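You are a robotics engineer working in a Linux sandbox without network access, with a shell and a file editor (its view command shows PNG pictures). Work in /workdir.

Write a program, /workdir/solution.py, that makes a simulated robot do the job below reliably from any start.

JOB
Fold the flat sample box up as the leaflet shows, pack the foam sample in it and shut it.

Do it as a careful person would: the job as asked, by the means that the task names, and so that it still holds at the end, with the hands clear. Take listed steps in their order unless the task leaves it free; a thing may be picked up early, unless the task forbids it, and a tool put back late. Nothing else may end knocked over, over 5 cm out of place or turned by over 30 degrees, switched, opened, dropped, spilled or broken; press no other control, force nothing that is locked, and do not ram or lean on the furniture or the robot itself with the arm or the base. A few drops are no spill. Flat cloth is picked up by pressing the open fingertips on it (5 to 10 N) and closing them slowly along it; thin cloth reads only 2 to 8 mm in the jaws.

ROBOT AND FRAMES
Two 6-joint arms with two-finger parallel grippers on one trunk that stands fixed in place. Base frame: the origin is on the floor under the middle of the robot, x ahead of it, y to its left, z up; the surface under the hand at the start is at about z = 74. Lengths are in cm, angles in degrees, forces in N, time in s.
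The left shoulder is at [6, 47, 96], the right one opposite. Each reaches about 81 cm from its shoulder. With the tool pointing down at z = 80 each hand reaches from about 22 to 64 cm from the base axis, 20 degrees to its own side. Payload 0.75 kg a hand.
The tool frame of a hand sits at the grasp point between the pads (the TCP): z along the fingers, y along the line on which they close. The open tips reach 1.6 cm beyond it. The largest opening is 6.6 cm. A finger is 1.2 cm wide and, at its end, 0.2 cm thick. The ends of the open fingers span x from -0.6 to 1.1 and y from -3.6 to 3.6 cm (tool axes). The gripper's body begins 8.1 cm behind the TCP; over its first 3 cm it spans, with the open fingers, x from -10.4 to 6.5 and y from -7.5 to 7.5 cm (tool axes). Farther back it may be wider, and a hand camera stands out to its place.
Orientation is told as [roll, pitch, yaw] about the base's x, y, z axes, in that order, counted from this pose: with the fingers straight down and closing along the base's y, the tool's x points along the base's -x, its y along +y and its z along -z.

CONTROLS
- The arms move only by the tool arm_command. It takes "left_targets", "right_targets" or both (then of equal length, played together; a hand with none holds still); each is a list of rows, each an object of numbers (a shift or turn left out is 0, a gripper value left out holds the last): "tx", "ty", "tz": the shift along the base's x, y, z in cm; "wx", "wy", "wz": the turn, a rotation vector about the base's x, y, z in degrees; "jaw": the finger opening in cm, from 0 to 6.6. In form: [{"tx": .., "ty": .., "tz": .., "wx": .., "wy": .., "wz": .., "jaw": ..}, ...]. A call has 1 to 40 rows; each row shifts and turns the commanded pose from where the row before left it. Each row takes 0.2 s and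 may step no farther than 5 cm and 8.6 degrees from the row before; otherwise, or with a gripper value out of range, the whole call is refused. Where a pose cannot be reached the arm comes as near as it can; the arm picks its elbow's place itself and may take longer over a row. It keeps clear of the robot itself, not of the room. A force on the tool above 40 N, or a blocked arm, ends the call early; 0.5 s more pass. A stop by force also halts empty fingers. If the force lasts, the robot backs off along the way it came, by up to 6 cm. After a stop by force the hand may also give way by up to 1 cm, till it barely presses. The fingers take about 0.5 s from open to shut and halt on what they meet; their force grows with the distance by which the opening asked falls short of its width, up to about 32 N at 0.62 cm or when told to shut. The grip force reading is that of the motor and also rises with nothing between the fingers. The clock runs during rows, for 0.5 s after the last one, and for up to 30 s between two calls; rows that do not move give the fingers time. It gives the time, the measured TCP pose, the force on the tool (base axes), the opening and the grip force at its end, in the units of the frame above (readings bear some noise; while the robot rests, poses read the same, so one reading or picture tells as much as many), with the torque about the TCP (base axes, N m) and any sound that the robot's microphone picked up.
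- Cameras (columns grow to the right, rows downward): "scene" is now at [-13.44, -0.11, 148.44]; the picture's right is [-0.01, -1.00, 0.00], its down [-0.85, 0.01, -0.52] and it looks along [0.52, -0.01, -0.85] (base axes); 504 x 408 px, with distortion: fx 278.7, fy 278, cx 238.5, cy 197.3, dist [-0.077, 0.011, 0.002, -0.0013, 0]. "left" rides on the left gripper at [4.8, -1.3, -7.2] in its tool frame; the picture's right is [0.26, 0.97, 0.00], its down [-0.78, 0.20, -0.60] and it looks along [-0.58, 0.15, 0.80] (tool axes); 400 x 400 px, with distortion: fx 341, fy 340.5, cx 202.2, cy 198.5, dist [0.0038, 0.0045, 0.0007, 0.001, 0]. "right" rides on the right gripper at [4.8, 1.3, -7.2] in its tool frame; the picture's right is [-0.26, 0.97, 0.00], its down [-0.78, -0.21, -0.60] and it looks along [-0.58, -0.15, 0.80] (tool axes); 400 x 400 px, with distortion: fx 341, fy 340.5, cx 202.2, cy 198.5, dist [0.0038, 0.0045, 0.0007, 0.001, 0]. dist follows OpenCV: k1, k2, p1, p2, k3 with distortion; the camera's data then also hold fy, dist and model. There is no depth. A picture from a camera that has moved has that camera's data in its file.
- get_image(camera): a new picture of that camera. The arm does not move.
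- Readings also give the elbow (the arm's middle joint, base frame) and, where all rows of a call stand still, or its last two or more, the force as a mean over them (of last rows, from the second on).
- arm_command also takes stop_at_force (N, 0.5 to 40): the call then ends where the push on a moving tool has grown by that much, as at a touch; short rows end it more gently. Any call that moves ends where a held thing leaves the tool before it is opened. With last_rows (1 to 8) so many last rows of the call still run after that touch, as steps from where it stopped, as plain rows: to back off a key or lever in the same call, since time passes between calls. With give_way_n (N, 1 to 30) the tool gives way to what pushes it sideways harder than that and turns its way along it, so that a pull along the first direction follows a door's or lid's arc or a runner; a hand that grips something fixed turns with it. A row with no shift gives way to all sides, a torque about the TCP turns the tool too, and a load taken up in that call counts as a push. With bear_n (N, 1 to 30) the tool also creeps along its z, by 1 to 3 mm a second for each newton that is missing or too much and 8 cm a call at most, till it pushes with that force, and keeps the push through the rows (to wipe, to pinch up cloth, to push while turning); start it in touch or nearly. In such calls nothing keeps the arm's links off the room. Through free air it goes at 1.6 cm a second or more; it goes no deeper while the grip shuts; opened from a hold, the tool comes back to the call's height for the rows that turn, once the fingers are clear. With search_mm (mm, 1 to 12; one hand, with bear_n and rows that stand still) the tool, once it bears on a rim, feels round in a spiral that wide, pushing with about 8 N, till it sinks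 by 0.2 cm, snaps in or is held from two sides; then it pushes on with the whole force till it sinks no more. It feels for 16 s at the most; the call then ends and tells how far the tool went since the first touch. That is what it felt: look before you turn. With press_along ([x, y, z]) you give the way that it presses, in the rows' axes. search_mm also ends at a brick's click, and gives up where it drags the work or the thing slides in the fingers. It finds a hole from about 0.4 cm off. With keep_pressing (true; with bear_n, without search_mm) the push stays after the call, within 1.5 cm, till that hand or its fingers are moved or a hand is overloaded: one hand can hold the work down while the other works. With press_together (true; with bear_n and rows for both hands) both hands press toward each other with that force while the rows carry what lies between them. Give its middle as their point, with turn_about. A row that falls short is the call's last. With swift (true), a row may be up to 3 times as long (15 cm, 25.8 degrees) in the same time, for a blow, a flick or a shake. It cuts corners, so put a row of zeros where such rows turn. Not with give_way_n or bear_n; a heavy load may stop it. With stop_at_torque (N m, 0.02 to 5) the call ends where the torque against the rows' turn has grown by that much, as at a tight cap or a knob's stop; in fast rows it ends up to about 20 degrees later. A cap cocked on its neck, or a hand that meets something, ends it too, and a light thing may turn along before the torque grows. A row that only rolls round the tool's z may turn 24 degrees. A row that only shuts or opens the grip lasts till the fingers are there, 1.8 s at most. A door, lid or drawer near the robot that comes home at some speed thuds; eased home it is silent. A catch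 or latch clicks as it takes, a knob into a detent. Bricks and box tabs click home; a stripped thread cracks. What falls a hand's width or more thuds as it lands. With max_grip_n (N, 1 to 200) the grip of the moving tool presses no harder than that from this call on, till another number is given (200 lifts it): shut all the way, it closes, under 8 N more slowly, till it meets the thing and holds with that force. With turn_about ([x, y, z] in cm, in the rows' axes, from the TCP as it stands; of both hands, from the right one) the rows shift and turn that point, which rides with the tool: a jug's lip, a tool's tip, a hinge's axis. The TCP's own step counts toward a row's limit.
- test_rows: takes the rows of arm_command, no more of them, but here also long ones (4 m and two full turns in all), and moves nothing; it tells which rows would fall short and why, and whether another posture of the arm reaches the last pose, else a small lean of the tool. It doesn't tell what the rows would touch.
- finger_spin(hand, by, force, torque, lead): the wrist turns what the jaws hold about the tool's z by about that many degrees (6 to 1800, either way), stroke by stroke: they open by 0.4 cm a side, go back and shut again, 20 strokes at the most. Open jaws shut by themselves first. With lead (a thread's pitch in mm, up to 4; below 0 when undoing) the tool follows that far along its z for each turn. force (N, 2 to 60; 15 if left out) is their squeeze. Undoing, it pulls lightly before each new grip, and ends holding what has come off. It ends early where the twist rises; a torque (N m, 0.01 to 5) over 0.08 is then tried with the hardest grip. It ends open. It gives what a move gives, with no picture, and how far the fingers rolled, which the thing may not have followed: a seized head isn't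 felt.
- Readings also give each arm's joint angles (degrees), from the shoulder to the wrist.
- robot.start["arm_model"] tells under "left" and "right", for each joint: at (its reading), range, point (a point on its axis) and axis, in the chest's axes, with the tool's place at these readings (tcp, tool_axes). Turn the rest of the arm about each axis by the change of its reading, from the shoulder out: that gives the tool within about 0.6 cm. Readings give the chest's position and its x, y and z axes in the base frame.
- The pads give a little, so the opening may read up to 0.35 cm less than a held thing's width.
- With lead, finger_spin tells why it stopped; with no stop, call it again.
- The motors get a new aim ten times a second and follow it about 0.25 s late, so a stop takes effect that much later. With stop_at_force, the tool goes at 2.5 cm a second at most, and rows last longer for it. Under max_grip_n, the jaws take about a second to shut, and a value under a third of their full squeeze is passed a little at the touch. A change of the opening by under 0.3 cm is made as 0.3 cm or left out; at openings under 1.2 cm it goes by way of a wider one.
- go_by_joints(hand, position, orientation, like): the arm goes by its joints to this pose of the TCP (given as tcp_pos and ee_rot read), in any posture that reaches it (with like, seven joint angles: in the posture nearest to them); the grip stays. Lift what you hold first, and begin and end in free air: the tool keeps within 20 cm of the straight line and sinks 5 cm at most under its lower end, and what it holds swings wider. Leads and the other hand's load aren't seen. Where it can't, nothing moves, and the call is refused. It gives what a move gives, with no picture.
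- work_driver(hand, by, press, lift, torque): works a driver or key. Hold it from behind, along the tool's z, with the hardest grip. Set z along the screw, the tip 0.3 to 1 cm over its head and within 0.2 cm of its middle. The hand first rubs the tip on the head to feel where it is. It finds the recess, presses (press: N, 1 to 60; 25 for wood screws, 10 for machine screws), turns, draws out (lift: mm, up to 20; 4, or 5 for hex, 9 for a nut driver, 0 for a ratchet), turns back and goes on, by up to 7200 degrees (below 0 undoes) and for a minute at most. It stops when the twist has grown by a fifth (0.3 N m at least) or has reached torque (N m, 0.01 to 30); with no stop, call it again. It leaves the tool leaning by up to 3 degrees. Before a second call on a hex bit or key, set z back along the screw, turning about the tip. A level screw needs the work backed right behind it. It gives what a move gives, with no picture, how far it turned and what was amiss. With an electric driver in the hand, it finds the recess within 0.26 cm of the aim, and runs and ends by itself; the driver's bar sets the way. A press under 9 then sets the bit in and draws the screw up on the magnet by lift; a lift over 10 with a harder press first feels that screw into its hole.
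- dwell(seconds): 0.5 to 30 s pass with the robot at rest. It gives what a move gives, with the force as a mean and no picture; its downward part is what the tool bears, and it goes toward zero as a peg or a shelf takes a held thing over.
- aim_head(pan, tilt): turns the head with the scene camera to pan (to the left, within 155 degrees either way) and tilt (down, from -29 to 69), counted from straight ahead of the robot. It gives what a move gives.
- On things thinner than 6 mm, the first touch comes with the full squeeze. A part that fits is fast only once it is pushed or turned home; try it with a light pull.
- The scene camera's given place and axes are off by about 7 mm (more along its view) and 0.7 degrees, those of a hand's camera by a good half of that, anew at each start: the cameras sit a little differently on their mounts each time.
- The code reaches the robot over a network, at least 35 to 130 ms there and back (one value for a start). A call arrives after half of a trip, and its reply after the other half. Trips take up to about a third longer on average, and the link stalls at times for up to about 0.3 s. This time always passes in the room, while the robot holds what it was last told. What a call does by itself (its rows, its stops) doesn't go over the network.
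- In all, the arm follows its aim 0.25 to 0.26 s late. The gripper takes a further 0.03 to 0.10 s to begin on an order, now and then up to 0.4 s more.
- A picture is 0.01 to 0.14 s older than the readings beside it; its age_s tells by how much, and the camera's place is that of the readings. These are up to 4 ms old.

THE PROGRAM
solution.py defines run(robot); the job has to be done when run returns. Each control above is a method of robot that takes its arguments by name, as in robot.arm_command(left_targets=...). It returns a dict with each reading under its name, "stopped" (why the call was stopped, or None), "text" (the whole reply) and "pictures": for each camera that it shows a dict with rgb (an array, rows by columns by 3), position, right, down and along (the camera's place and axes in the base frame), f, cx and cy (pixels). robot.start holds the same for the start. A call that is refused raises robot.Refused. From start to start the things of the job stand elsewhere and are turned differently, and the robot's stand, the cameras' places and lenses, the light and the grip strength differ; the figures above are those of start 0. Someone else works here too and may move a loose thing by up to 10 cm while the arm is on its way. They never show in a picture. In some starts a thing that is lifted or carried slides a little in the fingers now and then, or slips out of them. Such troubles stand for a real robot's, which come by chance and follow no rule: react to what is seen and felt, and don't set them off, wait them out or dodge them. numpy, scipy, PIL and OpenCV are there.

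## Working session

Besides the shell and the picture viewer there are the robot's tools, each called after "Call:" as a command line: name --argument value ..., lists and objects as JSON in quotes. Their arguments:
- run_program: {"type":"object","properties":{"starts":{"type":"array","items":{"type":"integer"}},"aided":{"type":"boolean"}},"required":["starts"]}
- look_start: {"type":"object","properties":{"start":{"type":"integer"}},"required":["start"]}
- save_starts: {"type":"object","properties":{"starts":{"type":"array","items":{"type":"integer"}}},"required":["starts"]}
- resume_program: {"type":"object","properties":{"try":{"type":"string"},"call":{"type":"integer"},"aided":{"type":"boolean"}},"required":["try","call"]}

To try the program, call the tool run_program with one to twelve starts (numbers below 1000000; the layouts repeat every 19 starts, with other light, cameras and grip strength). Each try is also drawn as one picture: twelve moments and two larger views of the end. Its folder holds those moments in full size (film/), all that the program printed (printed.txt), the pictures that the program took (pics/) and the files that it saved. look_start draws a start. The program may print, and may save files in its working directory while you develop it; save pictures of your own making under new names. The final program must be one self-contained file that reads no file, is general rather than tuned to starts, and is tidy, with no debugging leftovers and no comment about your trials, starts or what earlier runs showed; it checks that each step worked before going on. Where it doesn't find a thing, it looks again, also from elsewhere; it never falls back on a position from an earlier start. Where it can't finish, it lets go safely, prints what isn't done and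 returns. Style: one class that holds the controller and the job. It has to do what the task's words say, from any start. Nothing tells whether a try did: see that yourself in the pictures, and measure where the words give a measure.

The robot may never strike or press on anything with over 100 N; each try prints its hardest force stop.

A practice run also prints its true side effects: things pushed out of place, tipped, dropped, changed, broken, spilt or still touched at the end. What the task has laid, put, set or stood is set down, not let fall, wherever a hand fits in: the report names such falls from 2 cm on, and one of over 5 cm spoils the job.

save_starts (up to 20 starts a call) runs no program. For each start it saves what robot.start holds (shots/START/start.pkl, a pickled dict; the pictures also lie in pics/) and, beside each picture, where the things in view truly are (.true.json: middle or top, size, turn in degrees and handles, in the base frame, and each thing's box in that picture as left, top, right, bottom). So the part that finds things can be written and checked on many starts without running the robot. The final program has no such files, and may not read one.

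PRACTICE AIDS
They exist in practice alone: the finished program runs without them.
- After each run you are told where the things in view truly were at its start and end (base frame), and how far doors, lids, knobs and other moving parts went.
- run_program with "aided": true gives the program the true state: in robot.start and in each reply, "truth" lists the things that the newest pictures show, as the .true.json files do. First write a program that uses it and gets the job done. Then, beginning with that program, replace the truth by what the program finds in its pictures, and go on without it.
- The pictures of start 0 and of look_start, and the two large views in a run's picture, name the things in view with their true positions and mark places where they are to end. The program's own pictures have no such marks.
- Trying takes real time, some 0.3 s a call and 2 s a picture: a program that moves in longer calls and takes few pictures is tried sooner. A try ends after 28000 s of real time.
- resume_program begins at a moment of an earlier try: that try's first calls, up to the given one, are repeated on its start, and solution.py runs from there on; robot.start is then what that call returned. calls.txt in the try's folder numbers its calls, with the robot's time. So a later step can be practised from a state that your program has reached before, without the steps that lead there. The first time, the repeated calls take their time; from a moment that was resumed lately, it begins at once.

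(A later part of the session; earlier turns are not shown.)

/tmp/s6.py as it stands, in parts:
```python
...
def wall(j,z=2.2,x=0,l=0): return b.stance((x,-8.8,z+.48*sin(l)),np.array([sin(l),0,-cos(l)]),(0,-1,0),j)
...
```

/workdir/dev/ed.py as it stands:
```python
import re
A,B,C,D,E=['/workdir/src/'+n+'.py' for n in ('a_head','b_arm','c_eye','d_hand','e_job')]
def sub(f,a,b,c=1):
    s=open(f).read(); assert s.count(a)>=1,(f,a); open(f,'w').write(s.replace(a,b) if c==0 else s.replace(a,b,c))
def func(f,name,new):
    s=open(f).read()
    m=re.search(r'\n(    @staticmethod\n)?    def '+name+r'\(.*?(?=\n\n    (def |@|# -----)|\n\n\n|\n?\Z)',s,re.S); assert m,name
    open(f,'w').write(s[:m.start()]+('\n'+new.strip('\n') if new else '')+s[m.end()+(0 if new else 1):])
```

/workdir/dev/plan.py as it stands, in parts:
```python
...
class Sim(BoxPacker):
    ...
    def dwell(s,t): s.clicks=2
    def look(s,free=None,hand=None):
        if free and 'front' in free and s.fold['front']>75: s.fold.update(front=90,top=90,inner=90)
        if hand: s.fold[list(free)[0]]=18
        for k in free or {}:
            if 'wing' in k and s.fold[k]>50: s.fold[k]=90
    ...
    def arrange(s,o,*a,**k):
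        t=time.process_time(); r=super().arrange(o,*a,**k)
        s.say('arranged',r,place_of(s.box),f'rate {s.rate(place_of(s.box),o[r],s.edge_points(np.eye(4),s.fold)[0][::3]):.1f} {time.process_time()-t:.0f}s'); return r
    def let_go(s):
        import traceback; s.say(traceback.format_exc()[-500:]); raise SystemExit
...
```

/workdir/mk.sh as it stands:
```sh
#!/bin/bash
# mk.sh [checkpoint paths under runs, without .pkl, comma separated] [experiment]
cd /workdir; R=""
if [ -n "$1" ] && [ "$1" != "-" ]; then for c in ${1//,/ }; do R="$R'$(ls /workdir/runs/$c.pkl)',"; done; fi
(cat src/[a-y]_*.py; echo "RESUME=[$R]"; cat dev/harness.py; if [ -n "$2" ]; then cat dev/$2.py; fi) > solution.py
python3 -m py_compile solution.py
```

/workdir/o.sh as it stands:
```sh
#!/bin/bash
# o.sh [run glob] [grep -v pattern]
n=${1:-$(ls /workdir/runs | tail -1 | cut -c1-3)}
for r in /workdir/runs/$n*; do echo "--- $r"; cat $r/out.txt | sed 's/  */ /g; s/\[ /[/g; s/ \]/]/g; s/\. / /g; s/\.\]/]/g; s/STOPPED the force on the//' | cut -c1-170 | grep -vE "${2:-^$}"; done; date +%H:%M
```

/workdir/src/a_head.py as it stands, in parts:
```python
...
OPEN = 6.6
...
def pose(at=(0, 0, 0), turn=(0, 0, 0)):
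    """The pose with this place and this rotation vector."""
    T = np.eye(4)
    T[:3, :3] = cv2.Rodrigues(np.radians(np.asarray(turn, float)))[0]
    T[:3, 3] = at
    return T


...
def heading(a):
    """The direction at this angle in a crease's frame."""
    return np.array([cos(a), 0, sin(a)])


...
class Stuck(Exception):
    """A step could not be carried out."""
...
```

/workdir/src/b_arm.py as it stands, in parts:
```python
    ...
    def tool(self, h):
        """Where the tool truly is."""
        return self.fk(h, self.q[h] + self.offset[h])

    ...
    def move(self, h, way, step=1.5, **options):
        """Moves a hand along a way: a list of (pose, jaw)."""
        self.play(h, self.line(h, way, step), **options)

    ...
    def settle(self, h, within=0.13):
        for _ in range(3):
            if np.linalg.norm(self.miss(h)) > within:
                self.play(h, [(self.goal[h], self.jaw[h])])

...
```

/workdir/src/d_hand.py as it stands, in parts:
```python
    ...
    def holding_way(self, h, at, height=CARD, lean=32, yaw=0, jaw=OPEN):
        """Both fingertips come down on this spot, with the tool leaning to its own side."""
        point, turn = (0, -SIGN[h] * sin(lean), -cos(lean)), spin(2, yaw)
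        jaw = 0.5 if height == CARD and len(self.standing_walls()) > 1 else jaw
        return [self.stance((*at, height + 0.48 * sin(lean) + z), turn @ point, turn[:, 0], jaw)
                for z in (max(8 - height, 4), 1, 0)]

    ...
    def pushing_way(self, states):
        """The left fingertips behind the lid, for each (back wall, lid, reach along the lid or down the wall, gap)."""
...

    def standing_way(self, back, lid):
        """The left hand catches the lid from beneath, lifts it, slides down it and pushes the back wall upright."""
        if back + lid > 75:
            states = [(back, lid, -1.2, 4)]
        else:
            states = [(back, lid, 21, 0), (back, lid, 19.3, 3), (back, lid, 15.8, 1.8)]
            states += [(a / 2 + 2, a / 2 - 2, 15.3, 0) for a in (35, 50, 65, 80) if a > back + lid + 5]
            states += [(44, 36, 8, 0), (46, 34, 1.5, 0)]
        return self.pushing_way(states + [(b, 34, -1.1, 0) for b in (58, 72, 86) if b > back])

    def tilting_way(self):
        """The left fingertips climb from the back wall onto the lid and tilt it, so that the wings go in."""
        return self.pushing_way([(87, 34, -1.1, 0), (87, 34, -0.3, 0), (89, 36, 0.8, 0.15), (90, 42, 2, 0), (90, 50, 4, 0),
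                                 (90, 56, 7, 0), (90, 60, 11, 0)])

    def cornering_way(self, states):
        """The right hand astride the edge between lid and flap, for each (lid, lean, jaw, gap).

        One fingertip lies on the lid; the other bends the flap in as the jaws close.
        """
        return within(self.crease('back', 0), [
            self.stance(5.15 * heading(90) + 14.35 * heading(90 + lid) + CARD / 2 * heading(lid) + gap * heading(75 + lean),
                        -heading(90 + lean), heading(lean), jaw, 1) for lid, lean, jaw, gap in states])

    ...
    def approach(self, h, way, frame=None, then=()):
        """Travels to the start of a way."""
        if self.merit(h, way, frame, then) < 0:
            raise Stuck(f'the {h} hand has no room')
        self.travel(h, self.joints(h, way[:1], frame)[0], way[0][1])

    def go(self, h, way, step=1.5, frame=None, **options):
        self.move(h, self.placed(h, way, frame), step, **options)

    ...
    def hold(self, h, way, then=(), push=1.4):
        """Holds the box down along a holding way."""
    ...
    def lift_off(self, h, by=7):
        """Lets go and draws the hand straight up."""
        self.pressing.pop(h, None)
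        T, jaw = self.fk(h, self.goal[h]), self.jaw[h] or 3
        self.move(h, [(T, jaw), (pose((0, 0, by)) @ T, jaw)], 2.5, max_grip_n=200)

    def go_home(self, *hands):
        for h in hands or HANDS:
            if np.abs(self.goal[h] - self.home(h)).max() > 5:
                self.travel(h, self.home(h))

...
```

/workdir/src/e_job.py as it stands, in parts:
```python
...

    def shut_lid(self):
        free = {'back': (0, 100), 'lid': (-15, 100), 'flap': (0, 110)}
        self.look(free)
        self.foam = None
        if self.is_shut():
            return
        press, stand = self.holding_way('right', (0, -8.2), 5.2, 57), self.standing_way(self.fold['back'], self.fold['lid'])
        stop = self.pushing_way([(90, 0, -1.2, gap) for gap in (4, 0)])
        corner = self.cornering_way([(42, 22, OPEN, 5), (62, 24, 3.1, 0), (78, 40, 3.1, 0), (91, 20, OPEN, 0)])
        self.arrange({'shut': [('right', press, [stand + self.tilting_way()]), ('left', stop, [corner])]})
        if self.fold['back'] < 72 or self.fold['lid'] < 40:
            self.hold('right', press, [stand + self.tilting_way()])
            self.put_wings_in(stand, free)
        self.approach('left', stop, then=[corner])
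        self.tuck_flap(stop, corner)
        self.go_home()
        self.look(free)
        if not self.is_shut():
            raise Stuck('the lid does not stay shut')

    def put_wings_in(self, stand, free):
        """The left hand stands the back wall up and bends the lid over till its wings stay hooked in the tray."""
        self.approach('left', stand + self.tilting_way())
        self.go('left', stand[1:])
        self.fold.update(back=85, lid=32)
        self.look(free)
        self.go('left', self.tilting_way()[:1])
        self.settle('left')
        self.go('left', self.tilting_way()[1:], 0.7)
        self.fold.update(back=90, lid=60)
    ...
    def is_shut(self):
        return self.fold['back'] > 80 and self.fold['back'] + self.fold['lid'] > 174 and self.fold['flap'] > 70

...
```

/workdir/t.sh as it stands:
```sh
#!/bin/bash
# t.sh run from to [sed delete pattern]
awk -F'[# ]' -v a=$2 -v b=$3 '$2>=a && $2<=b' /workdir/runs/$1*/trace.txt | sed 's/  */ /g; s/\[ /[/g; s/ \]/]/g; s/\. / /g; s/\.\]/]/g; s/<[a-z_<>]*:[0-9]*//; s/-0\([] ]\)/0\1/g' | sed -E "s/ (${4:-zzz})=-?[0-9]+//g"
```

```bash
cd /workdir && ./o.sh 078; ./t.sh 078 344 420 'fs|ns|nfe|ffe|nbe|fbe|front|top|inner|fw|nw'
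```

```text
--- /workdir/runs/078_start4
== shut_lid call 333 t=749 cpu=1
 #334 look 512/5 [34.9 1.1 6.4] back=18(16) lid=19(20) flap=82(69) fbe=78(88)
 arranged shut 0s
 #336 look 510/6 [34.9 1.1 6.4] err[-0.7 -0.1 -0.5] flap=82(69) fbe=78(88)
 #355 look 419/12 [35.1 1.1 6.3] err[-0.5 -0.1 -0.6] back=87 lid=32(31) flap=64(68)
 #363 look 247/22 [35 1.1 6.4] back=91 lid=58(58) flap=63(68)
 #374 look 406/13 [35 0.8 6.4] err[-0.7 -0.2 -0.8] back=52(50) lid=44(46) flap=75(68)
 LET GO <run_path>.Stuck: the wings do not stay in
== shut_lid2 call 376 t=825 cpu=6
 #377 look 406/11 [35 0.7 6.4] back=51(50) lid=44(46) flap=77(68)
 arranged shut 1s
 #379 look 399/14 [35 0.7 6.4] err[-0.7 -0.2 -0.8] flap=77(68)
 #391 look 329/18 [35.2 0.7 6.4] back=85 lid=44(43) flap=63(68)
 #402 look 249/18 [35.2 0.8 6.3] back=88 lid=61(61) flap=63(68)
 #413 look 446/16 [35.1 0.7 6.1] err[-0.7 -0.2 -0.6] back=51(51) lid=48(48) flap=71(68)
 LET GO <run_path>.Stuck: the wings do not stay in
== shut_lid3 call 415 t=894 cpu=13
end 415 894.1 cpu=13
#415 final top=91 inner=89 back=51 lid=48 flap=68 fw=91 nw=91
03:04
#344 travel:444 l:[-0.5 31.6 13.5] miss[0.5 -0.5 0] j2.96 [35.6 1.2 6.9] back=16 lid=20 flap=68
#345 put_wings_in:1735 l:[-0.1 31.4 10.3] miss[0.1 0 -0.2] j2.96 [35.6 1.2 6.9] back=16 lid=20 flap=68
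#346 put_wings_in:1735 l:[0 28 9.2] miss[0 -0.1 -0.1] j2.96 [35.6 1.2 6.9] back=16 lid=20 flap=68
#347 put_wings_in:1735 l:[0.2 23.4 14.4] miss[-0.2 0.2 -0.6] j2.96 [35.6 1.2 6.9] back=25 lid=28 flap=68
#348 put_wings_in:1735 l:[0 20.1 17.1] miss[0 0 -0.5] j2.96 [35.6 1.2 6.9] back=32 lid=34 flap=68
#349 put_wings_in:1735 l:[0 15.6 18.7] miss[0 0.2 -0.2] j2.96 [35.6 1.2 6.9] back=40 lid=41 flap=68
#350 put_wings_in:1735 l:[-0.2 14.6 11.4] miss[0.2 -0.2 0] j2.96 [35.6 1.2 6.9] back=39 lid=42 flap=68
#351 put_wings_in:1735 l:[-0.1 13.2 5.2] miss[0.1 0 0] j2.96 [35.6 1.2 6.9] back=43 lid=41 flap=68
#352 put_wings_in:1735 l:[0.1 11.7 3.3] miss[-0.1 -0.2 -0.1] j2.96 [35.6 1.2 6.9] back=54 lid=32 flap=68
#353 put_wings_in:1735 l:[0.1 10.4 4.1] miss[-0.1 0.1 -0.4] j2.96 [35.6 1.2 6.9] tilt 1 back=73 lid=31 flap=68
#354 put_wings_in:1735 l:[0 9.4 4.3] miss[0 0.1 -0.2] j2.96 [35.6 1.2 6.9] tilt 1 back=86 lid=31 flap=68
#356 put_wings_in:1738 l:[0.1 9.5 4.1] miss[-0.1 0 0] j2.96 [35.6 1.2 6.9] lid=31 flap=68
#357 put_wings_in:1740 l:[0.1 9.4 5.3] miss[-0.1 0.1 -0.3] j2.96 [35.6 1.2 6.9] lid=33 flap=68
#358 put_wings_in:1740 l:[0.1 8.5 6.5] miss[-0.1 0.2 -0.5] j2.96 [35.6 1.2 6.9] lid=40 flap=68
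#359 put_wings_in:1740 l:[0.1 7.5 7.2] miss[-0.1 0.1 -0.4] j2.96 [35.6 1.2 6.9] lid=43 flap=68
#360 put_wings_in:1740 l:[0 5.7 8.3] miss[0 0.2 -0.4] j2.96 [35.6 1.2 6.9] lid=46 flap=68
#361 put_wings_in:1740 l:[0.1 3.1 9.5] miss[-0.1 0 -0.2] j2.96 [35.6 1.2 6.9] lid=53 flap=68
#362 put_wings_in:1740 l:[0 -0.7 11.2] miss[0 0.1 -0.4] j2.96 [35.6 1.2 6.9] lid=58 flap=68
#364 put_wings_in:1745 l:[0 -2.1 10.8] miss[0 0.1 -0.3] j2.96 lid=63 flap=68
#365 put_wings_in:1747 r:[0 -17.2 12.5] miss[-0.1 -0.1 -0.2] j6.61 lid=63 flap=68
#366 put_wings_in:1748 l:[0 -2.6 9.4] miss[0 0 -0.4] j2.96 lid=71 flap=68
#367 put_wings_in:1748 l:[0 -3 7.8] miss[0 0.1 -0.5] j2.96 lid=78 flap=68
#369 put_wings_in:1750 l:[0.2 -2.5 10] miss[-0.2 0.1 -0.5] j2.96 lid=69 flap=68
#370 put_wings_in:1750 l:[0.4 -0.6 12.8] miss[-0.4 0.1 -0.4] j2.96 lid=59 flap=68
#371 put_wings_in:1750 l:[-0.1 4.4 14.2] miss[0.1 0 -0.3] j2.96 lid=51 flap=68
#372 put_wings_in:1750 l:[0 13 9.8] miss[0.1 -0.1 -0.2] j2.96 lid=46 flap=68
#373 travel:444 r:[-9.2 -40.7 28.5] miss[0.3 0.4 -0.1] j6.61 lid=46 flap=68
#375 let_go:1793 l:[0.1 17.9 15.7] miss[-0.1 0.2 -0.7] j2.96 [35.7 0.9 7.2] back=50 lid=46 flap=68
#376 travel:444 l:[0.6 39.2 29.4] miss[-0.5 0.2 -1] j2.96 back=50 lid=46 flap=68
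#378 travel:444 r:[0.2 -8 9] miss[-0.2 -0.2 0.6] j6.61 [35.7 0.9 7.2] back=50 lid=46 flap=68
#380 hold:1140 r:[0 -8.1 9.8] miss[0 -0.1 -0.2] j6.61 [35.7 0.9 7.2] back=50 lid=46 flap=68
#381 hold:1140 r:[-0.1 -8.2 6.4] miss[0.1 0 0.2] j6.61 [35.7 0.9 7.2] back=50 lid=46 flap=68
#382 settle:361 r:[0 -8.1 6.9] miss[0 -0.1 -0.3] j6.61 [35.7 0.9 7.2] back=50 lid=46 flap=68
#383 settle:361 r:[0 -8.2 6.5] miss[0 0 0.1] j6.61 [35.7 0.9 7.2] back=50 lid=46 flap=68
#384 hold:1143 r:[0.1 -8.2 5.8] miss[-0.1 0 -0.2] j6.61 [35.7 0.8 6.8] back=50 lid=46 flap=68
#385 hold:1145 r:[0.1 -8 5.7] miss[-0.1 -0.2 -0.1] j6.61 [35.7 0.8 6.8] back=50 lid=46 flap=68
#386 travel:444 l:[-0.8 14.7 4.7] miss[0.8 -1 0.6] j2.96 [35.7 0.8 6.8] back=50 lid=46 flap=68
#387 travel:444 l:[0 14.8 0.6] miss[0 0.1 -0.3] j2.96 [35.8 0.8 6.9] back=50 lid=46 flap=68
#388 put_wings_in:1735 l:[0.1 11.3 3.7] miss[-0.1 0.1 -0.5] j2.96 [35.8 0.8 6.9] back=62 lid=43 flap=68
#389 put_wings_in:1735 l:[0 10.5 4] miss[0 0.1 -0.2] j2.96 [35.8 0.8 6.9] back=73 lid=43 flap=68
#390 put_wings_in:1735 l:[0 9.6 4.2] miss[0 0 -0.1] j2.96 [35.8 0.8 6.9] back=85 lid=43 flap=68
#392 put_wings_in:1738 l:[0.1 9.5 4.3] miss[-0.1 0 -0.2] j2.96 lid=43 flap=68
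#393 settle:361 l:[0.1 9.5 4.3] miss[-0.1 0 -0.2] j2.96 lid=43 flap=68
#394 settle:361 l:[0.1 9.4 4.4] miss[-0.1 0.1 -0.3] j2.96 lid=43 flap=68
#395 settle:361 l:[-0.1 9.4 4.3] miss[0 0.1 -0.2] j2.96 lid=44 flap=68
#396 put_wings_in:1740 l:[0.1 9.5 5.4] miss[-0.1 0 -0.5] j2.96 lid=47 flap=68
#397 put_wings_in:1740 l:[0.4 8.5 6.7] miss[-0.5 0.1 -0.6] j2.96 lid=50 flap=68
#398 put_wings_in:1740 l:[0.1 7.4 7.4] miss[-0.1 0.1 -0.6] j2.96 lid=52 flap=68
#399 put_wings_in:1740 l:[0.1 5.6 8.5] miss[-0.1 0.2 -0.6] j2.96 lid=55 flap=68
#400 put_wings_in:1740 l:[0 3.1 9.6] miss[0 0 -0.4] j2.96 lid=58 flap=68
#401 put_wings_in:1740 l:[0.1 -0.7 11.3] miss[-0.1 0.1 -0.4] j2.96 lid=61 flap=68
#403 put_wings_in:1745 l:[0 -2 10.9] miss[0 0.1 -0.5] j2.96 lid=64 flap=68
#404 put_wings_in:1747 r:[-0.2 -17.3 12.5] miss[0.2 0.1 -0.2] j6.61 lid=65 flap=68
#405 put_wings_in:1748 l:[0.1 -2.7 9.6] miss[-0.1 0.1 -0.7] j2.96 lid=71 flap=68
#406 put_wings_in:1748 l:[0 -3.1 8] miss[0 0.1 -0.6] j2.96 lid=80 flap=68
#408 put_wings_in:1750 l:[0.1 -2.3 10] miss[-0.1 -0.1 -0.5] j2.96 lid=70 flap=68
#409 put_wings_in:1750 l:[0.1 -0.7 12.9] miss[-0.1 0.2 -0.6] j2.96 lid=59 flap=68
#410 put_wings_in:1750 l:[0.1 4.2 14.5] miss[-0.1 0.2 -0.7] j2.96 lid=51 flap=68
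#411 put_wings_in:1750 l:[0 13 9.8] miss[0 -0.1 -0.2] j2.96 lid=48 flap=68
#412 travel:444 r:[-8.8 -40.4 28.8] miss[-0.2 0.3 -0.4] j6.61 lid=48 flap=68
#414 let_go:1793 l:[0.2 17.6 15.7] miss[-0.3 0.1 -0.7] j2.96 [35.8 0.9 6.7] back=51 lid=48 flap=68
#415 travel:444 l:[0.2 39.1 29.1] miss[-0.5 0.3 -0.7] j2.96 back=51 lid=48 flap=68
```

```bash
cd /workdir && python3 - <<'EOF'
exec(open('/workdir/dev/ed.py').read())
func(D,'standing_way','''
    def standing_way(self, back, lid):
        """The left hand catches the lid from beneath, lifts it, slides down it and pushes the back wall upright."""
        states = [(back, lid, 21, 0), (back, lid, 19.3, 3), (back, lid, 15.8, 1.8)] if back + lid < 75 else [(44, 36, 12, 2.5)]
        states += [(a / 2 + 2, a / 2 - 2, 15.3, 0) for a in (35, 50, 65, 80) if a > back + lid + 5]
        return self.pushing_way(states + [(44, 36, 8, 0), (46, 34, 1.5, 0)] + [(b, 34, -1.1, 0) for b in (58, 72, 86)])
''')
sub(D,"(90, 56, 7, 0), (90, 60, 11, 0)])","(90, 56, 6, 0), (90, 62, 7, 0)])")
func(E,'shut_lid','''
    def shut_lid(self):
        free = {'back': (0, 100), 'lid': (-15, 100), 'flap': (0, 110)}
        self.look(free)
        self.foam = None
        if self.is_shut():
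            return
        press, tilt = self.holding_way('right', (0, -8.2), 5.2, 57), self.tilting_way()
        stand = self.standing_way(self.fold['back'], self.fold['lid'])
        corner = self.cornering_way([(57, 22, OPEN, 5), (64, 26, 3.1, 0), (78, 40, 3.1, 0), (91, 20, OPEN, 0)])
        self.arrange({'shut': [('right', press, [stand + tilt]), ('left', stand + tilt, [corner[:2]]), ('right', corner, [])]})
        self.hold('right', press, [stand + tilt])
        self.approach('left', stand + tilt, then=[corner[:2]])
        self.go('left', stand[1:])
        self.fold.update(back=85, lid=max(self.fold['lid'], 32))
        self.look(free)
        self.go('left', tilt, 0.7)
        self.fold.update(back=90, lid=60)
        self.look(free)
        if self.fold['back'] < 80 or self.fold['lid'] < 50:
            raise Stuck('the wings do not go in')
        del self.pressing['right']
        self.move('right', [(pose((0, 0, 0.8)) @ self.tool('right') @ pose((0, 0, -back)), OPEN) for back in (0, 9)])
        self.tuck_flap(corner)
        self.go_home()
        self.look(free)
        if not self.is_shut():
            raise Stuck('the lid does not stay shut')
''')
func(E,'put_wings_in','')
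func(E,'tuck_flap','''
    def tuck_flap(self, corner):
        """The right hand takes the lid over and steers the flap in, while the left is a stop behind the back wall."""
        lid = self.fold['back'] + self.fold['lid'] - 90
        self.approach('right', self.cornering_way([(lid, 22, OPEN, 5)]) + corner[1:2])
        self.go('right', self.cornering_way([(lid - 3, 22, OPEN, 0), (max(lid, 63), 25, OPEN, 0)]), 0.8)
        self.go('left', self.pushing_way([(90, 55, 6, 1), (85, 34, 1, 1.2), (80, 34, -1.2, 0.8), (88, 34, -1.2, 0)]), 1)
        self.settle('left')
        self.fold.update(back=88, lid=65)
        self.look({'back': (70, 100), 'lid': (50, 80)})
        for states in ([(64, 26, 3.1, 0), (70, 32, 3.1, 0)], [(78, 40, 3.1, 0)], [(79, 20, 5, 0), (79, 20, OPEN, 0)]):
            self.settle('right')
            self.go('right', self.cornering_way(states), 0.8)
        self.fold.update(back=90, lid=79, flap=95)
        self.look({'lid': (60, 95), 'flap': (10, 110)})
        if self.fold['flap'] < 78:
            raise Stuck('the flap did not go in')
        self.pressing['right'] = 0
        self.go('right', self.cornering_way([(91.5, 20, OPEN, 0)]), 0.6)
        self.dwell(5)
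        self.fold.update(back=90, lid=90, flap=90)
        self.lift_off('right')
        self.go('left', self.pushing_way([(90, 34, -1.2, 4)]))
''')
EOF
python3 dev/plan.py 4 | tail -3; ./mk.sh 075_start4/ck_shut_lid y5
```

```text
    !! right leeway -90 room 9.8 ['tuck_flap:1747', 'shut_lid:1730', '<module>:48']
    !! right leeway -2 room 10.4 ['tuck_flap:1747', 'shut_lid:1730', '<module>:48']
    rows 2621
```

Call:
resume_program --try "075_start4" --call 333 --aided true

```text
start 4: the program ran to its end; ended at 923 s after 115 calls; force stops 0; side effects: none; picture: runs/079_start4/film.png
truly, at the start (base frame, cm): flat sample box middle [36.2, 4.1, 74.1], turned 10.0 degrees; foam sample middle [36.8, -24.4, 75.7], turned 47.0 degrees; flat sample box inside top [36.2, 4.3, 74.2], turned 10.0 degrees; flat sample box inner wall middle [39.2, -12.8, 74.1], turned to -0.0 degrees (shut 90.0, open 0.0); flat sample box left front ear middle [26.2, -9.5, 74.1], turned to -0.0 degrees (shut 90.0, open 0.0); flat sample box wall top middle [38.7, -10.0, 74.1], turned to -0.0 degrees (shut 90.0, open 0.0); flat sample box front wall middle [38.2, -7.3, 74.1], turned to -0.0 degrees (shut 90.0, open 0.0); flat sample box back wall middle [34.1, 15.5, 74.1], turned to -0.0 degrees (shut 90.0, open 0.0); flat sample box left back ear middle [22.2, 13.3, 74.1], turned to 0.0 degrees (shut 90.0, open 0.0); flat sample box lid middle [32.1, 26.5, 74.1], turned to 0.0 degrees (shut 90.0, open 0.0); flat sample box right back ear middle [46.1, 17.6, 74.1], turned to 0.0 degrees (shut 90.0, open 0.0); flat sample box left side middle [24.2, 2.0, 74.1], turned to 0.0 degrees (shut 90.0, open 0.0); flat sample box left lid wing middle [20.9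, 24.9, 74.1], turned to 0.0 degrees (shut 90.0, open 0.0); flat sample box right side middle [48.2, 6.3, 74.1], turned to 0.0 degrees (shut 90.0, open 0.0); flat sample box right front ear middle [50.2, -5.2, 74.1], turned to -0.0 degrees (shut 90.0, open 0.0); flat sample box right lid wing middle [43.2, 28.9, 74.1], turned to 0.0 degrees (shut 90.0, open 0.0)
truly, at the end (base frame, cm): flat sample box wall top middle [35.2, -9.5, 79.3], turned to 93.6 degrees (shut 90.0, open 0.0); flat sample box inner wall middle [35.2, -9.3, 76.7], turned to 86.5 degrees (shut 90.0, open 0.0); flat sample box lid flap middle [35.2, -8.9, 76.5], turned to 84.6 degrees (shut 90.0, open 0.0)
truly, parts that move: flat sample box inner wall turns from 90 (shut) to 0 (open) degrees: -0 at the start, -0 to 89 on the way, 86.5 at the end; flat sample box left front ear turns from 90 (shut) to 0 (open) degrees: -0 at the start, -0 to -0 on the way, -0 at the end; flat sample box wall top turns from 90 (shut) to 0 (open) degrees: -0 at the start, -0 to 93.6 on the way, 93.6 at the end; flat sample box front wall turns from 90 (shut) to 0 (open) degrees: -0 at the start, -0 to -0 on the way, -0 at the end; flat sample box back wall turns from 90 (shut) to 0 (open) degrees: -0 at the start, -0 to 84.1 on the way, 84.1 at the end; flat sample box left back ear turns from 90 (shut) to 0 (open) degrees: 0 at the start, 0 to 0 on the way, 0 at the end; flat sample box lid turns from 90 (shut) to 0 (open) degrees: 0 at the start, 0 to 94.2 on the way, 94.2 at the end; flat sample box right back ear turns from 90 (shut) to 0 (open) degrees: 0 at the start, 0 to 89.3 on the way, 89.3 at the end
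While shutting the lid: the flap did not go in.
While shutting the lid: the lid does not stay shut.
```

```bash
cd /workdir && ./o.sh 079; ./t.sh 079 360 395 'fs|ns|nfe|ffe|nbe|fbe|front|top|inner|fw|nw'
```

```text
--- /workdir/runs/079_start4
== shut_lid call 333 t=749 cpu=1
 #334 look 512/5 [34.9 1.1 6.4] back=18(16) lid=19(20) flap=82(69) fbe=78(88)
 arranged shut 0s
 #336 look 510/6 [34.9 1.1 6.4] err[-0.7 -0.1 -0.5] flap=82(69) fbe=78(88)
 #352 look 420/15 [35.1 1.1 6.4] err[-0.5 -0.1 -0.5] back=85 lid=33(33) flap=65(68)
 #360 look 239/17 [35.1 1.1 6.5] back=91 lid=60(60) flap=62(68)
 #372 look 267/11 [35 0.9 6.2] back=89 lid=63(62)
 #386 look 232/8 [34.9 1.2 5.1] lid=76(80) flap=45(43)
 LET GO <run_path>.Stuck: the flap did not go in
== shut_lid2 call 390 t=834 cpu=6
 #391 look 291/6 [33.7 -1.1 7.2] back=84 lid=61(61) flap=28(33)
 arranged shut 0s
 #393 look 282/17 [33.6 -1 7.3]
 #407 look 273/13 [33.7 -1.1 7] back=85 lid=59(59) flap=27(33)
 #415 look 225/9 [33.7 -1 7] back=86 lid=67(68) flap=26(33)
 #427 look 223/30 [33.6 -1.4 6.9] back=84 lid=73(72) flap=26(64)
 #427 look 225/30 [33.6 -1.3 6.8] back=85 lid=73(72) flap=26(64)
 #427 look 223/30 [33.6 -1.4 6.9] back=84 lid=73(72) flap=26(64)
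 #427 look 224/30 [33.6 -1.4 6.9] back=84 lid=73(72) flap=26(64)
 #427 look 222/30 [33.6 -1.4 7] back=84 lid=73(72) flap=26(64)
 #441 look 238/7 [33.5 -0.9 6.9] lid=80(83) flap=80(92)
 #448 look 335/0 [33.1 -1 7.1] back=87 lid=94 flap=67(85)
 LET GO <run_path>.Stuck: the lid does not stay shut
== shut_lid3 call 448 t=923 cpu=15
end 448 922.9 cpu=15
#448 final top=94 inner=86 flap=85
03:10
#361 shut_lid:1729 r:[-0.1 -15.6 11.3] miss[0.1 0.1 0] j6.61 lid=60 flap=68
#362 travel:444 r:[0.1 -7.6 15.9] miss[-0.1 0.2 0] j6.61 lid=60 flap=68
#363 tuck_flap:1740 r:[0.1 -6.2 11.6] miss[-0.1 -0.1 0] j6.61 lid=63 flap=76
#364 tuck_flap:1740 r:[0.1 -7 10.6] miss[-0.1 0.1 -0.2] j6.61 lid=62 flap=69
#365 tuck_flap:1741 l:[-0.2 4.8 9.5] miss[0.2 -0.2 0.1] j2.96 lid=62 flap=69
#366 tuck_flap:1741 l:[-0.3 11 6.2] miss[0.4 -0.9 0.5] j2.96 lid=62 flap=69
#367 tuck_flap:1741 l:[-0.5 11.1 4] miss[0.5 -0.3 -0.2] j2.96 lid=62 flap=69
#368 tuck_flap:1741 l:[-0.7 9.7 4.2] miss[0.7 -0.2 -0.2] j2.96 lid=62 flap=69
#369 settle:361 l:[-0.1 9.4 4.4] miss[0.1 0.1 -0.4] j2.96 lid=62 flap=69
#370 settle:361 l:[-0.4 9.5 4.3] miss[0.4 -0.1 -0.3] j2.96 lid=62 flap=69
#371 settle:361 l:[-0.5 9.6 4.2] miss[0.6 -0.2 -0.2] j2.96 lid=62 flap=69
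#373 settle:361 r:[0.1 -6.6 10.1] miss[0 0 0.3] j6.61 lid=64 flap=69
#374 settle:361 r:[0.1 -6.5 10.6] miss[0 -0.2 -0.2] j6.61 lid=62 flap=69
#375 settle:361 r:[0.2 -6.5 10.7] miss[0 -0.2 -0.2] j6.61 lid=61 flap=69
#376 tuck_flap:1747 r:[0.2 -4.9 11.9] miss[-0.1 -0.6 -1] j5.55 tilt 1 lid=63 flap=81
#377 tuck_flap:1747 r:[0.1 -6 9.5] miss[-0.1 0.1 -0.2] j5.81 tilt 3 lid=73 flap=74
#378 settle:361 r:[0 -6 9.2] miss[0 0 0.2] j5.89 tilt 5 lid=76 flap=72
#379 settle:361 r:[-0.1 -5.8 10.2] miss[0.1 -0.1 -0.8] j5.66 lid=68 flap=78
#380 settle:361 r:[0 -6 9.6] miss[0 0 -0.2] j5.81 tilt 2 lid=72 flap=74
#381 tuck_flap:1747 r:[0.2 -6.6 7.2] miss[-0.2 0.2 0.1] j5.89 lid=78 flap=72
#382 settle:361 r:[0 -6.1 8] miss[0.1 -0.3 -0.7] j5.66 tilt 1 lid=76 flap=78
#383 settle:361 r:[0 -6.4 7.4] miss[0 0 -0.1] j5.81 lid=77 flap=74
#384 tuck_flap:1747 r:[-0.1 -7.1 7.9] miss[0.2 -0.5 -0.7] j6.65 tilt 3 lid=81 flap=45
#385 tuck_flap:1747 r:[0 -7.5 7.4] miss[0.1 -0.8 -0.5] j6.69 lid=80 flap=43
#387 let_go:1771 l:[-1.2 14.1 9.9] miss[0.5 0.2 -0.6] j2.96 lid=87 flap=17
#388 travel:444 l:[-0.8 38.8 28.7] miss[0.2 0.2 -0.3] j2.96 lid=87 flap=16
#389 let_go:1771 r:[-0.8 -12.1 10.3] miss[0.6 1 1.8] j6.61 lid=74 flap=32
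#390 travel:444 r:[-8 -40.7 28.5] miss[0.2 0.1 -0.1] j6.61 lid=61 flap=33
#392 travel:444 r:[0 -8.1 8.7] miss[0 -0.1 0.9] j6.61 lid=61 flap=33
#394 hold:1136 r:[0.2 -8.1 10] miss[-0.1 -0.1 -0.4] j6.61 lid=61 flap=33
#395 hold:1136 r:[0 -8.3 6.3] miss[0 0.1 0.3] j6.61 lid=61 flap=33
```

```bash
cd /workdir && python3 - <<'EOF'
exec(open('/workdir/dev/ed.py').read())
sub(D,"14.35 * heading(90 + lid)","14.75 * heading(90 + lid)")
func(E,'shut_lid','''
    def shut_lid(self):
        free = {'back': (0, 100), 'lid': (-15, 100), 'flap': (0, 110)}
        self.look(free)
        self.foam = None
        if self.is_shut():
            return
        press = self.cornering_way([(79, 20, OPEN, 4), (79, 20, OPEN, 0), (91.5, 20, OPEN, 0)])
        if self.fold['back'] + self.fold['lid'] < 163 or self.fold['flap'] < 60:
            corner = self.cornering_way([(66, 15, 4.8, 4), (68, 33, 2.9, 0), (78, 43, 2.9, 0)]) + press
            self.put_wings_in(corner, free)
            self.tuck_flap(corner)
        else:
            self.approach('right', press)
        self.pressing['right'] = 0
        self.go('right', press[1:], 0.6)
        self.dwell(5)
        self.fold.update(back=88, lid=92, flap=88)
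        self.lift_off('right')
        self.let_go()
        self.look(free)
        if not self.is_shut():
            raise Stuck('the lid does not stay shut')

    def put_wings_in(self, corner, free):
        """With the right hand holding the tray, the left stands the back wall up and tilts the lid."""
        hold, tilt = self.holding_way('right', (0, -8.2), 5.2, 57), self.tilting_way()
        stand = self.standing_way(self.fold['back'], self.fold['lid'])
        self.arrange({'shut': [('right', hold, [stand + tilt]), ('left', stand + tilt, [corner[:2]]), ('right', corner, [])]})
        self.hold('right', hold, [stand + tilt])
        self.approach('left', stand + tilt, then=[corner[:2]])
        self.go('left', stand[1:])
        self.fold.update(back=85, lid=max(self.fold['lid'], 32))
        self.look(free)
        self.go('left', tilt, 0.7)
        self.fold.update(back=90, lid=60)
        self.look(free)
        if self.fold['back'] < 80 or self.fold['lid'] < 50:
            raise Stuck('the wings do not go in')
        del self.pressing['right']
        self.move('right', [(pose((0, 0, 0.8)) @ self.tool('right') @ pose((0, 0, -back)), OPEN) for back in (0, 9)])
''')
func(E,'tuck_flap','''
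    def tuck_flap(self, corner):
        """The right hand takes the lid over and steers the flap in, while the left is a stop behind the back wall."""
        self.go('left', self.pushing_way([(90, 68, 7.5, 0)]), 0.7)
        self.fold['lid'] += 6
        self.approach('right', corner[:2])
        self.go('right', self.cornering_way([(66, 15, 4.8, 0), (68, 15, 4.8, 0)]), 0.8)
        self.go('left', self.pushing_way([(90, 58, 6, 1), (85, 34, 1, 1.2), (80, 34, -1.2, 0.8), (88, 34, -1.2, 0)]), 1)
        self.fold.update(back=88, lid=69)
        self.look({'back': (70, 100), 'lid': (50, 80)})
        self.go('right', self.cornering_way([(68, 22, 3.6, 0), (68.5, 33, 2.9, 0)]), 0.8)
        self.go('right', self.cornering_way([(78, 43, 2.9, 0)]), 0.6)
        self.go('right', self.cornering_way([(79, 20, 5, 0), (79, 20, OPEN, 0)]), 0.8)
        self.fold.update(back=90, lid=79, flap=95)
        self.look({'lid': (60, 95), 'flap': (10, 110)})
        if self.fold['flap'] < 72:
            raise Stuck('the flap did not go in')
''')
sub(E,"and self.fold['flap'] > 70","and self.fold['flap'] > 45")
sub(E,"""        self.lift_off('right')
        self.let_go()
""","""        self.lift_off('right')
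        self.move('left', [(self.tool('left') @ pose((0, 0, -5)), 3)])
        self.go_home()
""")
EOF
python3 dev/plan.py 4 | tail -3; ./mk.sh 075_start4/ck_shut_lid y5
```

```text
    foam [ 56. -29.  90.] -> [  36.2    2.  -178. ]
    arranged shut [36.2  1.8  2. ] rate 2.4 0s
    rows 2601
```

```bash
cd /workdir && python3 - <<'EOF'
exec(open('/workdir/dev/ed.py').read())
sub(E,"""        self.move('left', [(self.tool('left') @ pose((0, 0, -5)), 3)])
""","")
sub(E,"""            raise Stuck('the flap did not go in')
""","""            raise Stuck('the flap did not go in')
        self.go('left', self.pushing_way([(90, 34, -1.2, 5)]))
""")
EOF
./mk.sh 075_start4/ck_shut_lid y5
```

```text
(no output)
```

Call:
resume_program --try "075_start4" --call 333 --aided true

```text
start 4: the program ran to its end; ended at 900 s after 94 calls; force stops 0; side effects: none; picture: runs/080_start4/film.png
truly, at the start (base frame, cm): flat sample box middle [36.2, 4.1, 74.1], turned 10.0 degrees; foam sample middle [36.8, -24.4, 75.7], turned 47.0 degrees; flat sample box inside top [36.2, 4.3, 74.2], turned 10.0 degrees; flat sample box inner wall middle [39.2, -12.8, 74.1], turned to -0.0 degrees (shut 90.0, open 0.0); flat sample box left front ear middle [26.2, -9.5, 74.1], turned to -0.0 degrees (shut 90.0, open 0.0); flat sample box wall top middle [38.7, -10.0, 74.1], turned to -0.0 degrees (shut 90.0, open 0.0); flat sample box front wall middle [38.2, -7.3, 74.1], turned to -0.0 degrees (shut 90.0, open 0.0); flat sample box back wall middle [34.1, 15.5, 74.1], turned to -0.0 degrees (shut 90.0, open 0.0); flat sample box left back ear middle [22.2, 13.3, 74.1], turned to 0.0 degrees (shut 90.0, open 0.0); flat sample box lid middle [32.1, 26.5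, 74.1], turned to 0.0 degrees (shut 90.0, open 0.0); flat sample box right back ear middle [46.1, 17.6, 74.1], turned to 0.0 degrees (shut 90.0, open 0.0); flat sample box left side middle [24.2, 2.0, 74.1], turned to 0.0 degrees (shut 90.0, open 0.0); flat sample box left lid wing middle [20.9, 24.9, 74.1], turned to 0.0 degrees (shut 90.0, open 0.0); flat sample box right side middle [48.2, 6.3, 74.1], turned to 0.0 degrees (shut 90.0, open 0.0); flat sample box right front ear middle [50.2, -5.2, 74.1], turned to -0.0 degrees (shut 90.0, open 0.0); flat sample box right lid wing middle [43.2, 28.9, 74.1], turned to 0.0 degrees (shut 90.0, open 0.0)
truly, at the end (base frame, cm): flat sample box middle [35.1, -0.7, 74.1], turned 7.0 degrees; flat sample box lid flap middle [35.7, -6.6, 88.8], turned to 66.5 degrees (shut 90.0, open 0.0); flat sample box wall top middle [36.1, -9.4, 79.3], turned to 91.6 degrees (shut 90.0, open 0.0); flat sample box inner wall middle [36.0, -9.1, 76.7], turned to 87.6 degrees (shut 90.0, open 0.0); flat sample box lid middle [34.7, 2.1, 84.6], turned to 58.5 degrees (shut 90.0, open 0.0); flat sample box left lid wing middle [25.8, -0.6, 83.2], turned to 91.4 degrees (shut 90.0, open 0.0)
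truly, parts that move: flat sample box inner wall turns from 90 (shut) to 0 (open) degrees: -0 at the start, -0 to 89 on the way, 87.6 at the end; flat sample box left front ear turns from 90 (shut) to 0 (open) degrees: -0 at the start, -0 to -0 on the way, -0 at the end; flat sample box wall top turns from 90 (shut) to 0 (open) degrees: -0 at the start, -0 to 92.1 on the way, 91.6 at the end; flat sample box front wall turns from 90 (shut) to 0 (open) degrees: -0 at the start, -0 to -0 on the way, -0 at the end; flat sample box back wall turns from 90 (shut) to 0 (open) degrees: -0 at the start, -0 to 84.6 on the way, 84.6 at the end; flat sample box left back ear turns from 90 (shut) to 0 (open) degrees: 0 at the start, 0 to 0 on the way, 0 at the end; flat sample box lid turns from 90 (shut) to 0 (open) degrees: 0 at the start, 0 to 86.8 on the way, 58.5 at the end; flat sample box right back ear turns from 90 (shut) to 0 (open) degrees: 0 at the start, 0 to 89.3 on the way, 89.3 at the end
While shutting the lid: the flap did not go in.
While shutting the lid: the flap did not go in.
```

```bash
cd /workdir && ./o.sh 080; ./t.sh 080 360 395 'fs|ns|nfe|ffe|nbe|fbe|front|top|inner|fw|nw'
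```

```text
--- /workdir/runs/080_start4
== shut_lid call 333 t=749 cpu=1
 #334 look 512/5 [34.9 1.1 6.4] back=18(16) lid=19(20) flap=82(69) fbe=78(88)
 arranged shut 0s
 #336 look 510/6 [34.9 1.1 6.4] err[-0.7 -0.1 -0.5] flap=82(69) fbe=78(88)
 #355 look 421/14 [35.1 1.1 6.3] err[-0.6 -0.1 -0.5] back=85 lid=33(32) flap=64(68)
 #363 look 242/18 [35.1 1.1 6.5] back=91 lid=60(60) flap=62(68)
 #373 look 237/3 [35.1 0.5 5.4] back=88 lid=73(70)
 #379 look 221/2 [34.9 -0.1 4.1] lid=86(86) flap=50(49)
 LET GO <run_path>.Stuck: the flap did not go in
== shut_lid2 call 383 t=829 cpu=6
 #384 look 308/4 [34.5 -0.8 7] back=83 lid=60(59) flap=49(55)
 arranged shut 0s
 #386 look 300/7 [34.5 -0.8 7]
 #399 look 283/13 [34.6 -0.9 6.4] back=83 lid=59(58) flap=48(55)
 #407 look 235/6 [34.6 -0.8 6.4] back=87 lid=66(66) flap=48(55)
 #417 look 243/5 [34.7 -1.6 5.5] back=84 lid=77(74) flap=48(63)
 #423 look 270/11 [34.4 -0.6 5.9] lid=79(82) flap=65(66)
 LET GO <run_path>.Stuck: the flap did not go in
== shut_lid3 call 427 t=900 cpu=12
end 427 899.9 cpu=12
#427 final lid=58 flap=66 nw=91
03:16
#360 put_wings_in:1741 l:[-0.5 6 7.9] miss[0.5 -0.1 -0.1] j2.96 [35.6 1.2 6.9] lid=46 flap=68
#361 put_wings_in:1741 l:[-0.2 4.3 8.5] miss[0.2 -0.3 0.2] j2.96 [35.6 1.2 6.9] lid=54 flap=68
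#362 put_wings_in:1741 l:[-0.1 3.2 8.5] miss[0.1 -0.4 0.1] j2.96 [35.6 1.2 6.6] lid=60 flap=68
#364 put_wings_in:1747 r:[-0.2 -15.6 11.4] miss[0.2 0.1 -0.1] j6.61 lid=60 flap=68
#365 tuck_flap:1751 l:[-0.1 2.4 8] miss[0.1 -0.4 0.2] j2.96 lid=65 flap=68
#366 travel:444 r:[0.3 -7.4 14.3] miss[-0.4 0.5 0.3] j4.79 lid=65 flap=68
#367 tuck_flap:1754 r:[0.1 -6.7 10.9] miss[-0.1 -0.2 -0.2] j4.79 lid=69 flap=69
#368 tuck_flap:1754 r:[-0.1 -7.1 10] miss[0.1 0 0.2] j4.79 lid=70 flap=70
#369 tuck_flap:1755 l:[-0.2 4.6 9.3] miss[0.2 -0.3 0] j2.96 lid=70 flap=70
#370 tuck_flap:1755 l:[-0.4 11.1 5.9] miss[0.6 -1.1 0.8] j2.96 lid=70 flap=70
#371 tuck_flap:1755 l:[-0.5 11.1 3.8] miss[0.6 -0.3 0] j2.96 lid=70 flap=70
#372 tuck_flap:1755 l:[-0.6 9.5 4.2] miss[0.6 0 -0.2] j2.96 lid=70 flap=70
#374 tuck_flap:1758 r:[0.1 -6.4 10.6] miss[-0.1 -0.1 -0.4] j3.57 lid=70 flap=73
#375 tuck_flap:1758 r:[0.1 -6.1 9.9] miss[-0.1 0 0.1] j2.96 lid=73 flap=87
#376 tuck_flap:1759 r:[0.1 -6.3 8.3] miss[-0.1 -0.3 -0.9] j3.15 lid=77 flap=93
#377 tuck_flap:1760 r:[0.1 -7.3 8.2] miss[0 -0.7 -1] j5.09 lid=78 flap=90
#378 tuck_flap:1760 r:[-0.6 -9.6 5.3] miss[0.5 0.9 1.7] j6.61 lid=86 flap=50
#380 let_go:1779 l:[-0.9 15.1 10.1] miss[0.3 0.1 -0.6] j2.96 lid=86 flap=47
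#381 travel:444 l:[-1.6 39.9 28.8] miss[0.3 0.4 -0.4] j2.96 lid=87 flap=43
#382 let_go:1779 r:[0 -11.3 12.4] miss[0.1 0.3 -0.1] j6.61 lid=64 flap=55
#383 travel:444 r:[-7 -39.6 28.6] miss[0 0 -0.2] j6.61 lid=59 flap=55
#385 travel:444 r:[0.2 -8.2 9] miss[-0.2 0 0.6] j6.61 lid=59 flap=55
#387 hold:1136 r:[0 -8.1 9.7] miss[0 -0.1 -0.1] j6.61 lid=59 flap=55
#388 hold:1136 r:[0 -8.1 6.7] miss[0 -0.1 -0.1] j6.61 lid=59 flap=55
#389 settle:361 r:[0.2 -8.1 6.9] miss[-0.2 -0.1 -0.3] j6.61 lid=59 flap=55
#390 settle:361 r:[0.1 -8.2 6.7] miss[-0.1 0 -0.1] j6.61 lid=59 flap=55
#391 hold:1139 r:[0.1 -8.2 5.8] miss[-0.1 0 -0.2] j6.61 lid=59 flap=55
#392 hold:1141 r:[0.2 -8.1 5.7] miss[-0.2 -0.1 -0.1] j6.61 lid=58 flap=55
#393 travel:444 l:[-0.3 18.5 14.4] miss[0.4 -0.9 0.6] j2.96 lid=58 flap=55
#394 put_wings_in:1738 l:[-0.4 15.1 11.2] miss[0.5 -0.6 0.3] j2.96 lid=58 flap=55
#395 put_wings_in:1738 l:[-0.5 13.6 5.2] miss[0.5 -0.5 0] j2.96 lid=58 flap=55
```

```bash
cd /workdir && python3 - <<'EOF'
exec(open('/workdir/dev/ed.py').read())
sub(D,"14.75 * heading(90 + lid)","14.15 * heading(90 + lid)")
sub(E,"[(66, 15, 4.8, 4), (68, 33, 2.9, 0), (78, 43, 2.9, 0)]","[(66, 14, 5.6, 4), (70, 41, 3.5, 0), (78, 49, 3.5, 0)]")
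func(E,'tuck_flap','''
    def tuck_flap(self, corner):
        """The right hand takes the lid over and steers the flap in, while the left is a stop behind the back wall."""
        self.go('left', self.pushing_way([(90, 66, 7.5, 0)]), 0.7)
        self.fold['lid'] += 4
        self.approach('right', corner[:2])
        self.go('right', self.cornering_way([(65, 14, 5.6, 0), (67, 14, 5.6, 0)]), 0.8)
        self.go('left', self.pushing_way([(90, 58, 6, 1), (85, 34, 1, 1.2), (80, 34, -1.2, 0.8), (90, 34, -1.2, 0)]), 1)
        self.go('right', self.cornering_way([(68.5, 27, 4.5, 0), (70, 41, 3.5, 0)]), 0.8)
        self.go('right', self.cornering_way([(78.5, 49, 3.5, 0)]), 0.6)
        self.go('right', self.cornering_way([(78.5, 20, 5.2, 0), (79, 20, OPEN, 0)]), 0.8)
        self.fold.update(back=88, lid=81, flap=92)
        self.look({'back': (70, 100), 'lid': (60, 95), 'flap': (10, 110)})
        if self.fold['flap'] < 72:
            raise Stuck('the flap did not go in')
        self.go('left', self.pushing_way([(90, 34, -1.2, 5)]))
''')
EOF
python3 dev/plan.py 4 | tail -2; ./mk.sh 075_start4/ck_shut_lid y5
```

```text
    arranged shut [36.2  1.8  2. ] rate 2.4 0s
    rows 2606
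```

Call:
resume_program --try "075_start4" --call 333 --aided true

```text
start 4: the program ran to its end; ended at 836 s after 53 calls; force stops 0; side effects: none; picture: runs/081_start4/film.png
truly, at the start (base frame, cm): flat sample box middle [36.2, 4.1, 74.1], turned 10.0 degrees; foam sample middle [36.8, -24.4, 75.7], turned 47.0 degrees; flat sample box inside top [36.2, 4.3, 74.2], turned 10.0 degrees; flat sample box inner wall middle [39.2, -12.8, 74.1], turned to -0.0 degrees (shut 90.0, open 0.0); flat sample box left front ear middle [26.2, -9.5, 74.1], turned to -0.0 degrees (shut 90.0, open 0.0); flat sample box wall top middle [38.7, -10.0, 74.1], turned to -0.0 degrees (shut 90.0, open 0.0); flat sample box front wall middle [38.2, -7.3, 74.1], turned to -0.0 degrees (shut 90.0, open 0.0); flat sample box back wall middle [34.1, 15.5, 74.1], turned to -0.0 degrees (shut 90.0, open 0.0); flat sample box left back ear middle [22.2, 13.3, 74.1], turned to 0.0 degrees (shut 90.0, open 0.0); flat sample box lid middle [32.1, 26.5, 74.1], turned to 0.0 degrees (shut 90.0, open 0.0); flat sample box right back ear middle [46.1, 17.6, 74.1], turned to 0.0 degrees (shut 90.0, open 0.0); flat sample box left side middle [24.2, 2.0, 74.1], turned to 0.0 degrees (shut 90.0, open 0.0); flat sample box left lid wing middle [20.9, 24.9, 74.1], turned to 0.0 degrees (shut 90.0, open 0.0); flat sample box right side middle [48.2, 6.3, 74.1], turned to 0.0 degrees (shut 90.0, open 0.0); flat sample box right front ear middle [50.2, -5.2, 74.1], turned to -0.0 degrees (shut 90.0, open 0.0); flat sample box right lid wing middle [43.2, 28.9, 74.1], turned to 0.0 degrees (shut 90.0, open 0.0)
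truly, at the end (base frame, cm): flat sample box wall top middle [36.9, -8.4, 79.3], turned to 91.4 degrees (shut 90.0, open 0.0); flat sample box inner wall middle [36.8, -8.1, 76.7], turned to 87.8 degrees (shut 90.0, open 0.0); flat sample box lid flap middle [36.8, -7.8, 76.5], turned to 85.7 degrees (shut 90.0, open 0.0)
truly, parts that move: flat sample box inner wall turns from 90 (shut) to 0 (open) degrees: -0 at the start, -0 to 89 on the way, 87.8 at the end; flat sample box left front ear turns from 90 (shut) to 0 (open) degrees: -0 at the start, -0 to -0 on the way, -0 at the end; flat sample box wall top turns from 90 (shut) to 0 (open) degrees: -0 at the start, -0 to 92 on the way, 91.4 at the end; flat sample box front wall turns from 90 (shut) to 0 (open) degrees: -0 at the start, -0 to -0 on the way, -0 at the end; flat sample box back wall turns from 90 (shut) to 0 (open) degrees: -0 at the start, -0 to 83 on the way, 83 at the end; flat sample box left back ear turns from 90 (shut) to 0 (open) degrees: 0 at the start, 0 to 0 on the way, 0 at the end; flat sample box lid turns from 90 (shut) to 0 (open) degrees: 0 at the start, 0 to 94.2 on the way, 94.2 at the end; flat sample box right back ear turns from 90 (shut) to 0 (open) degrees: 0 at the start, 0 to 89.2 on the way, 89.2 at the end
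The box is folded, packed and shut.
```

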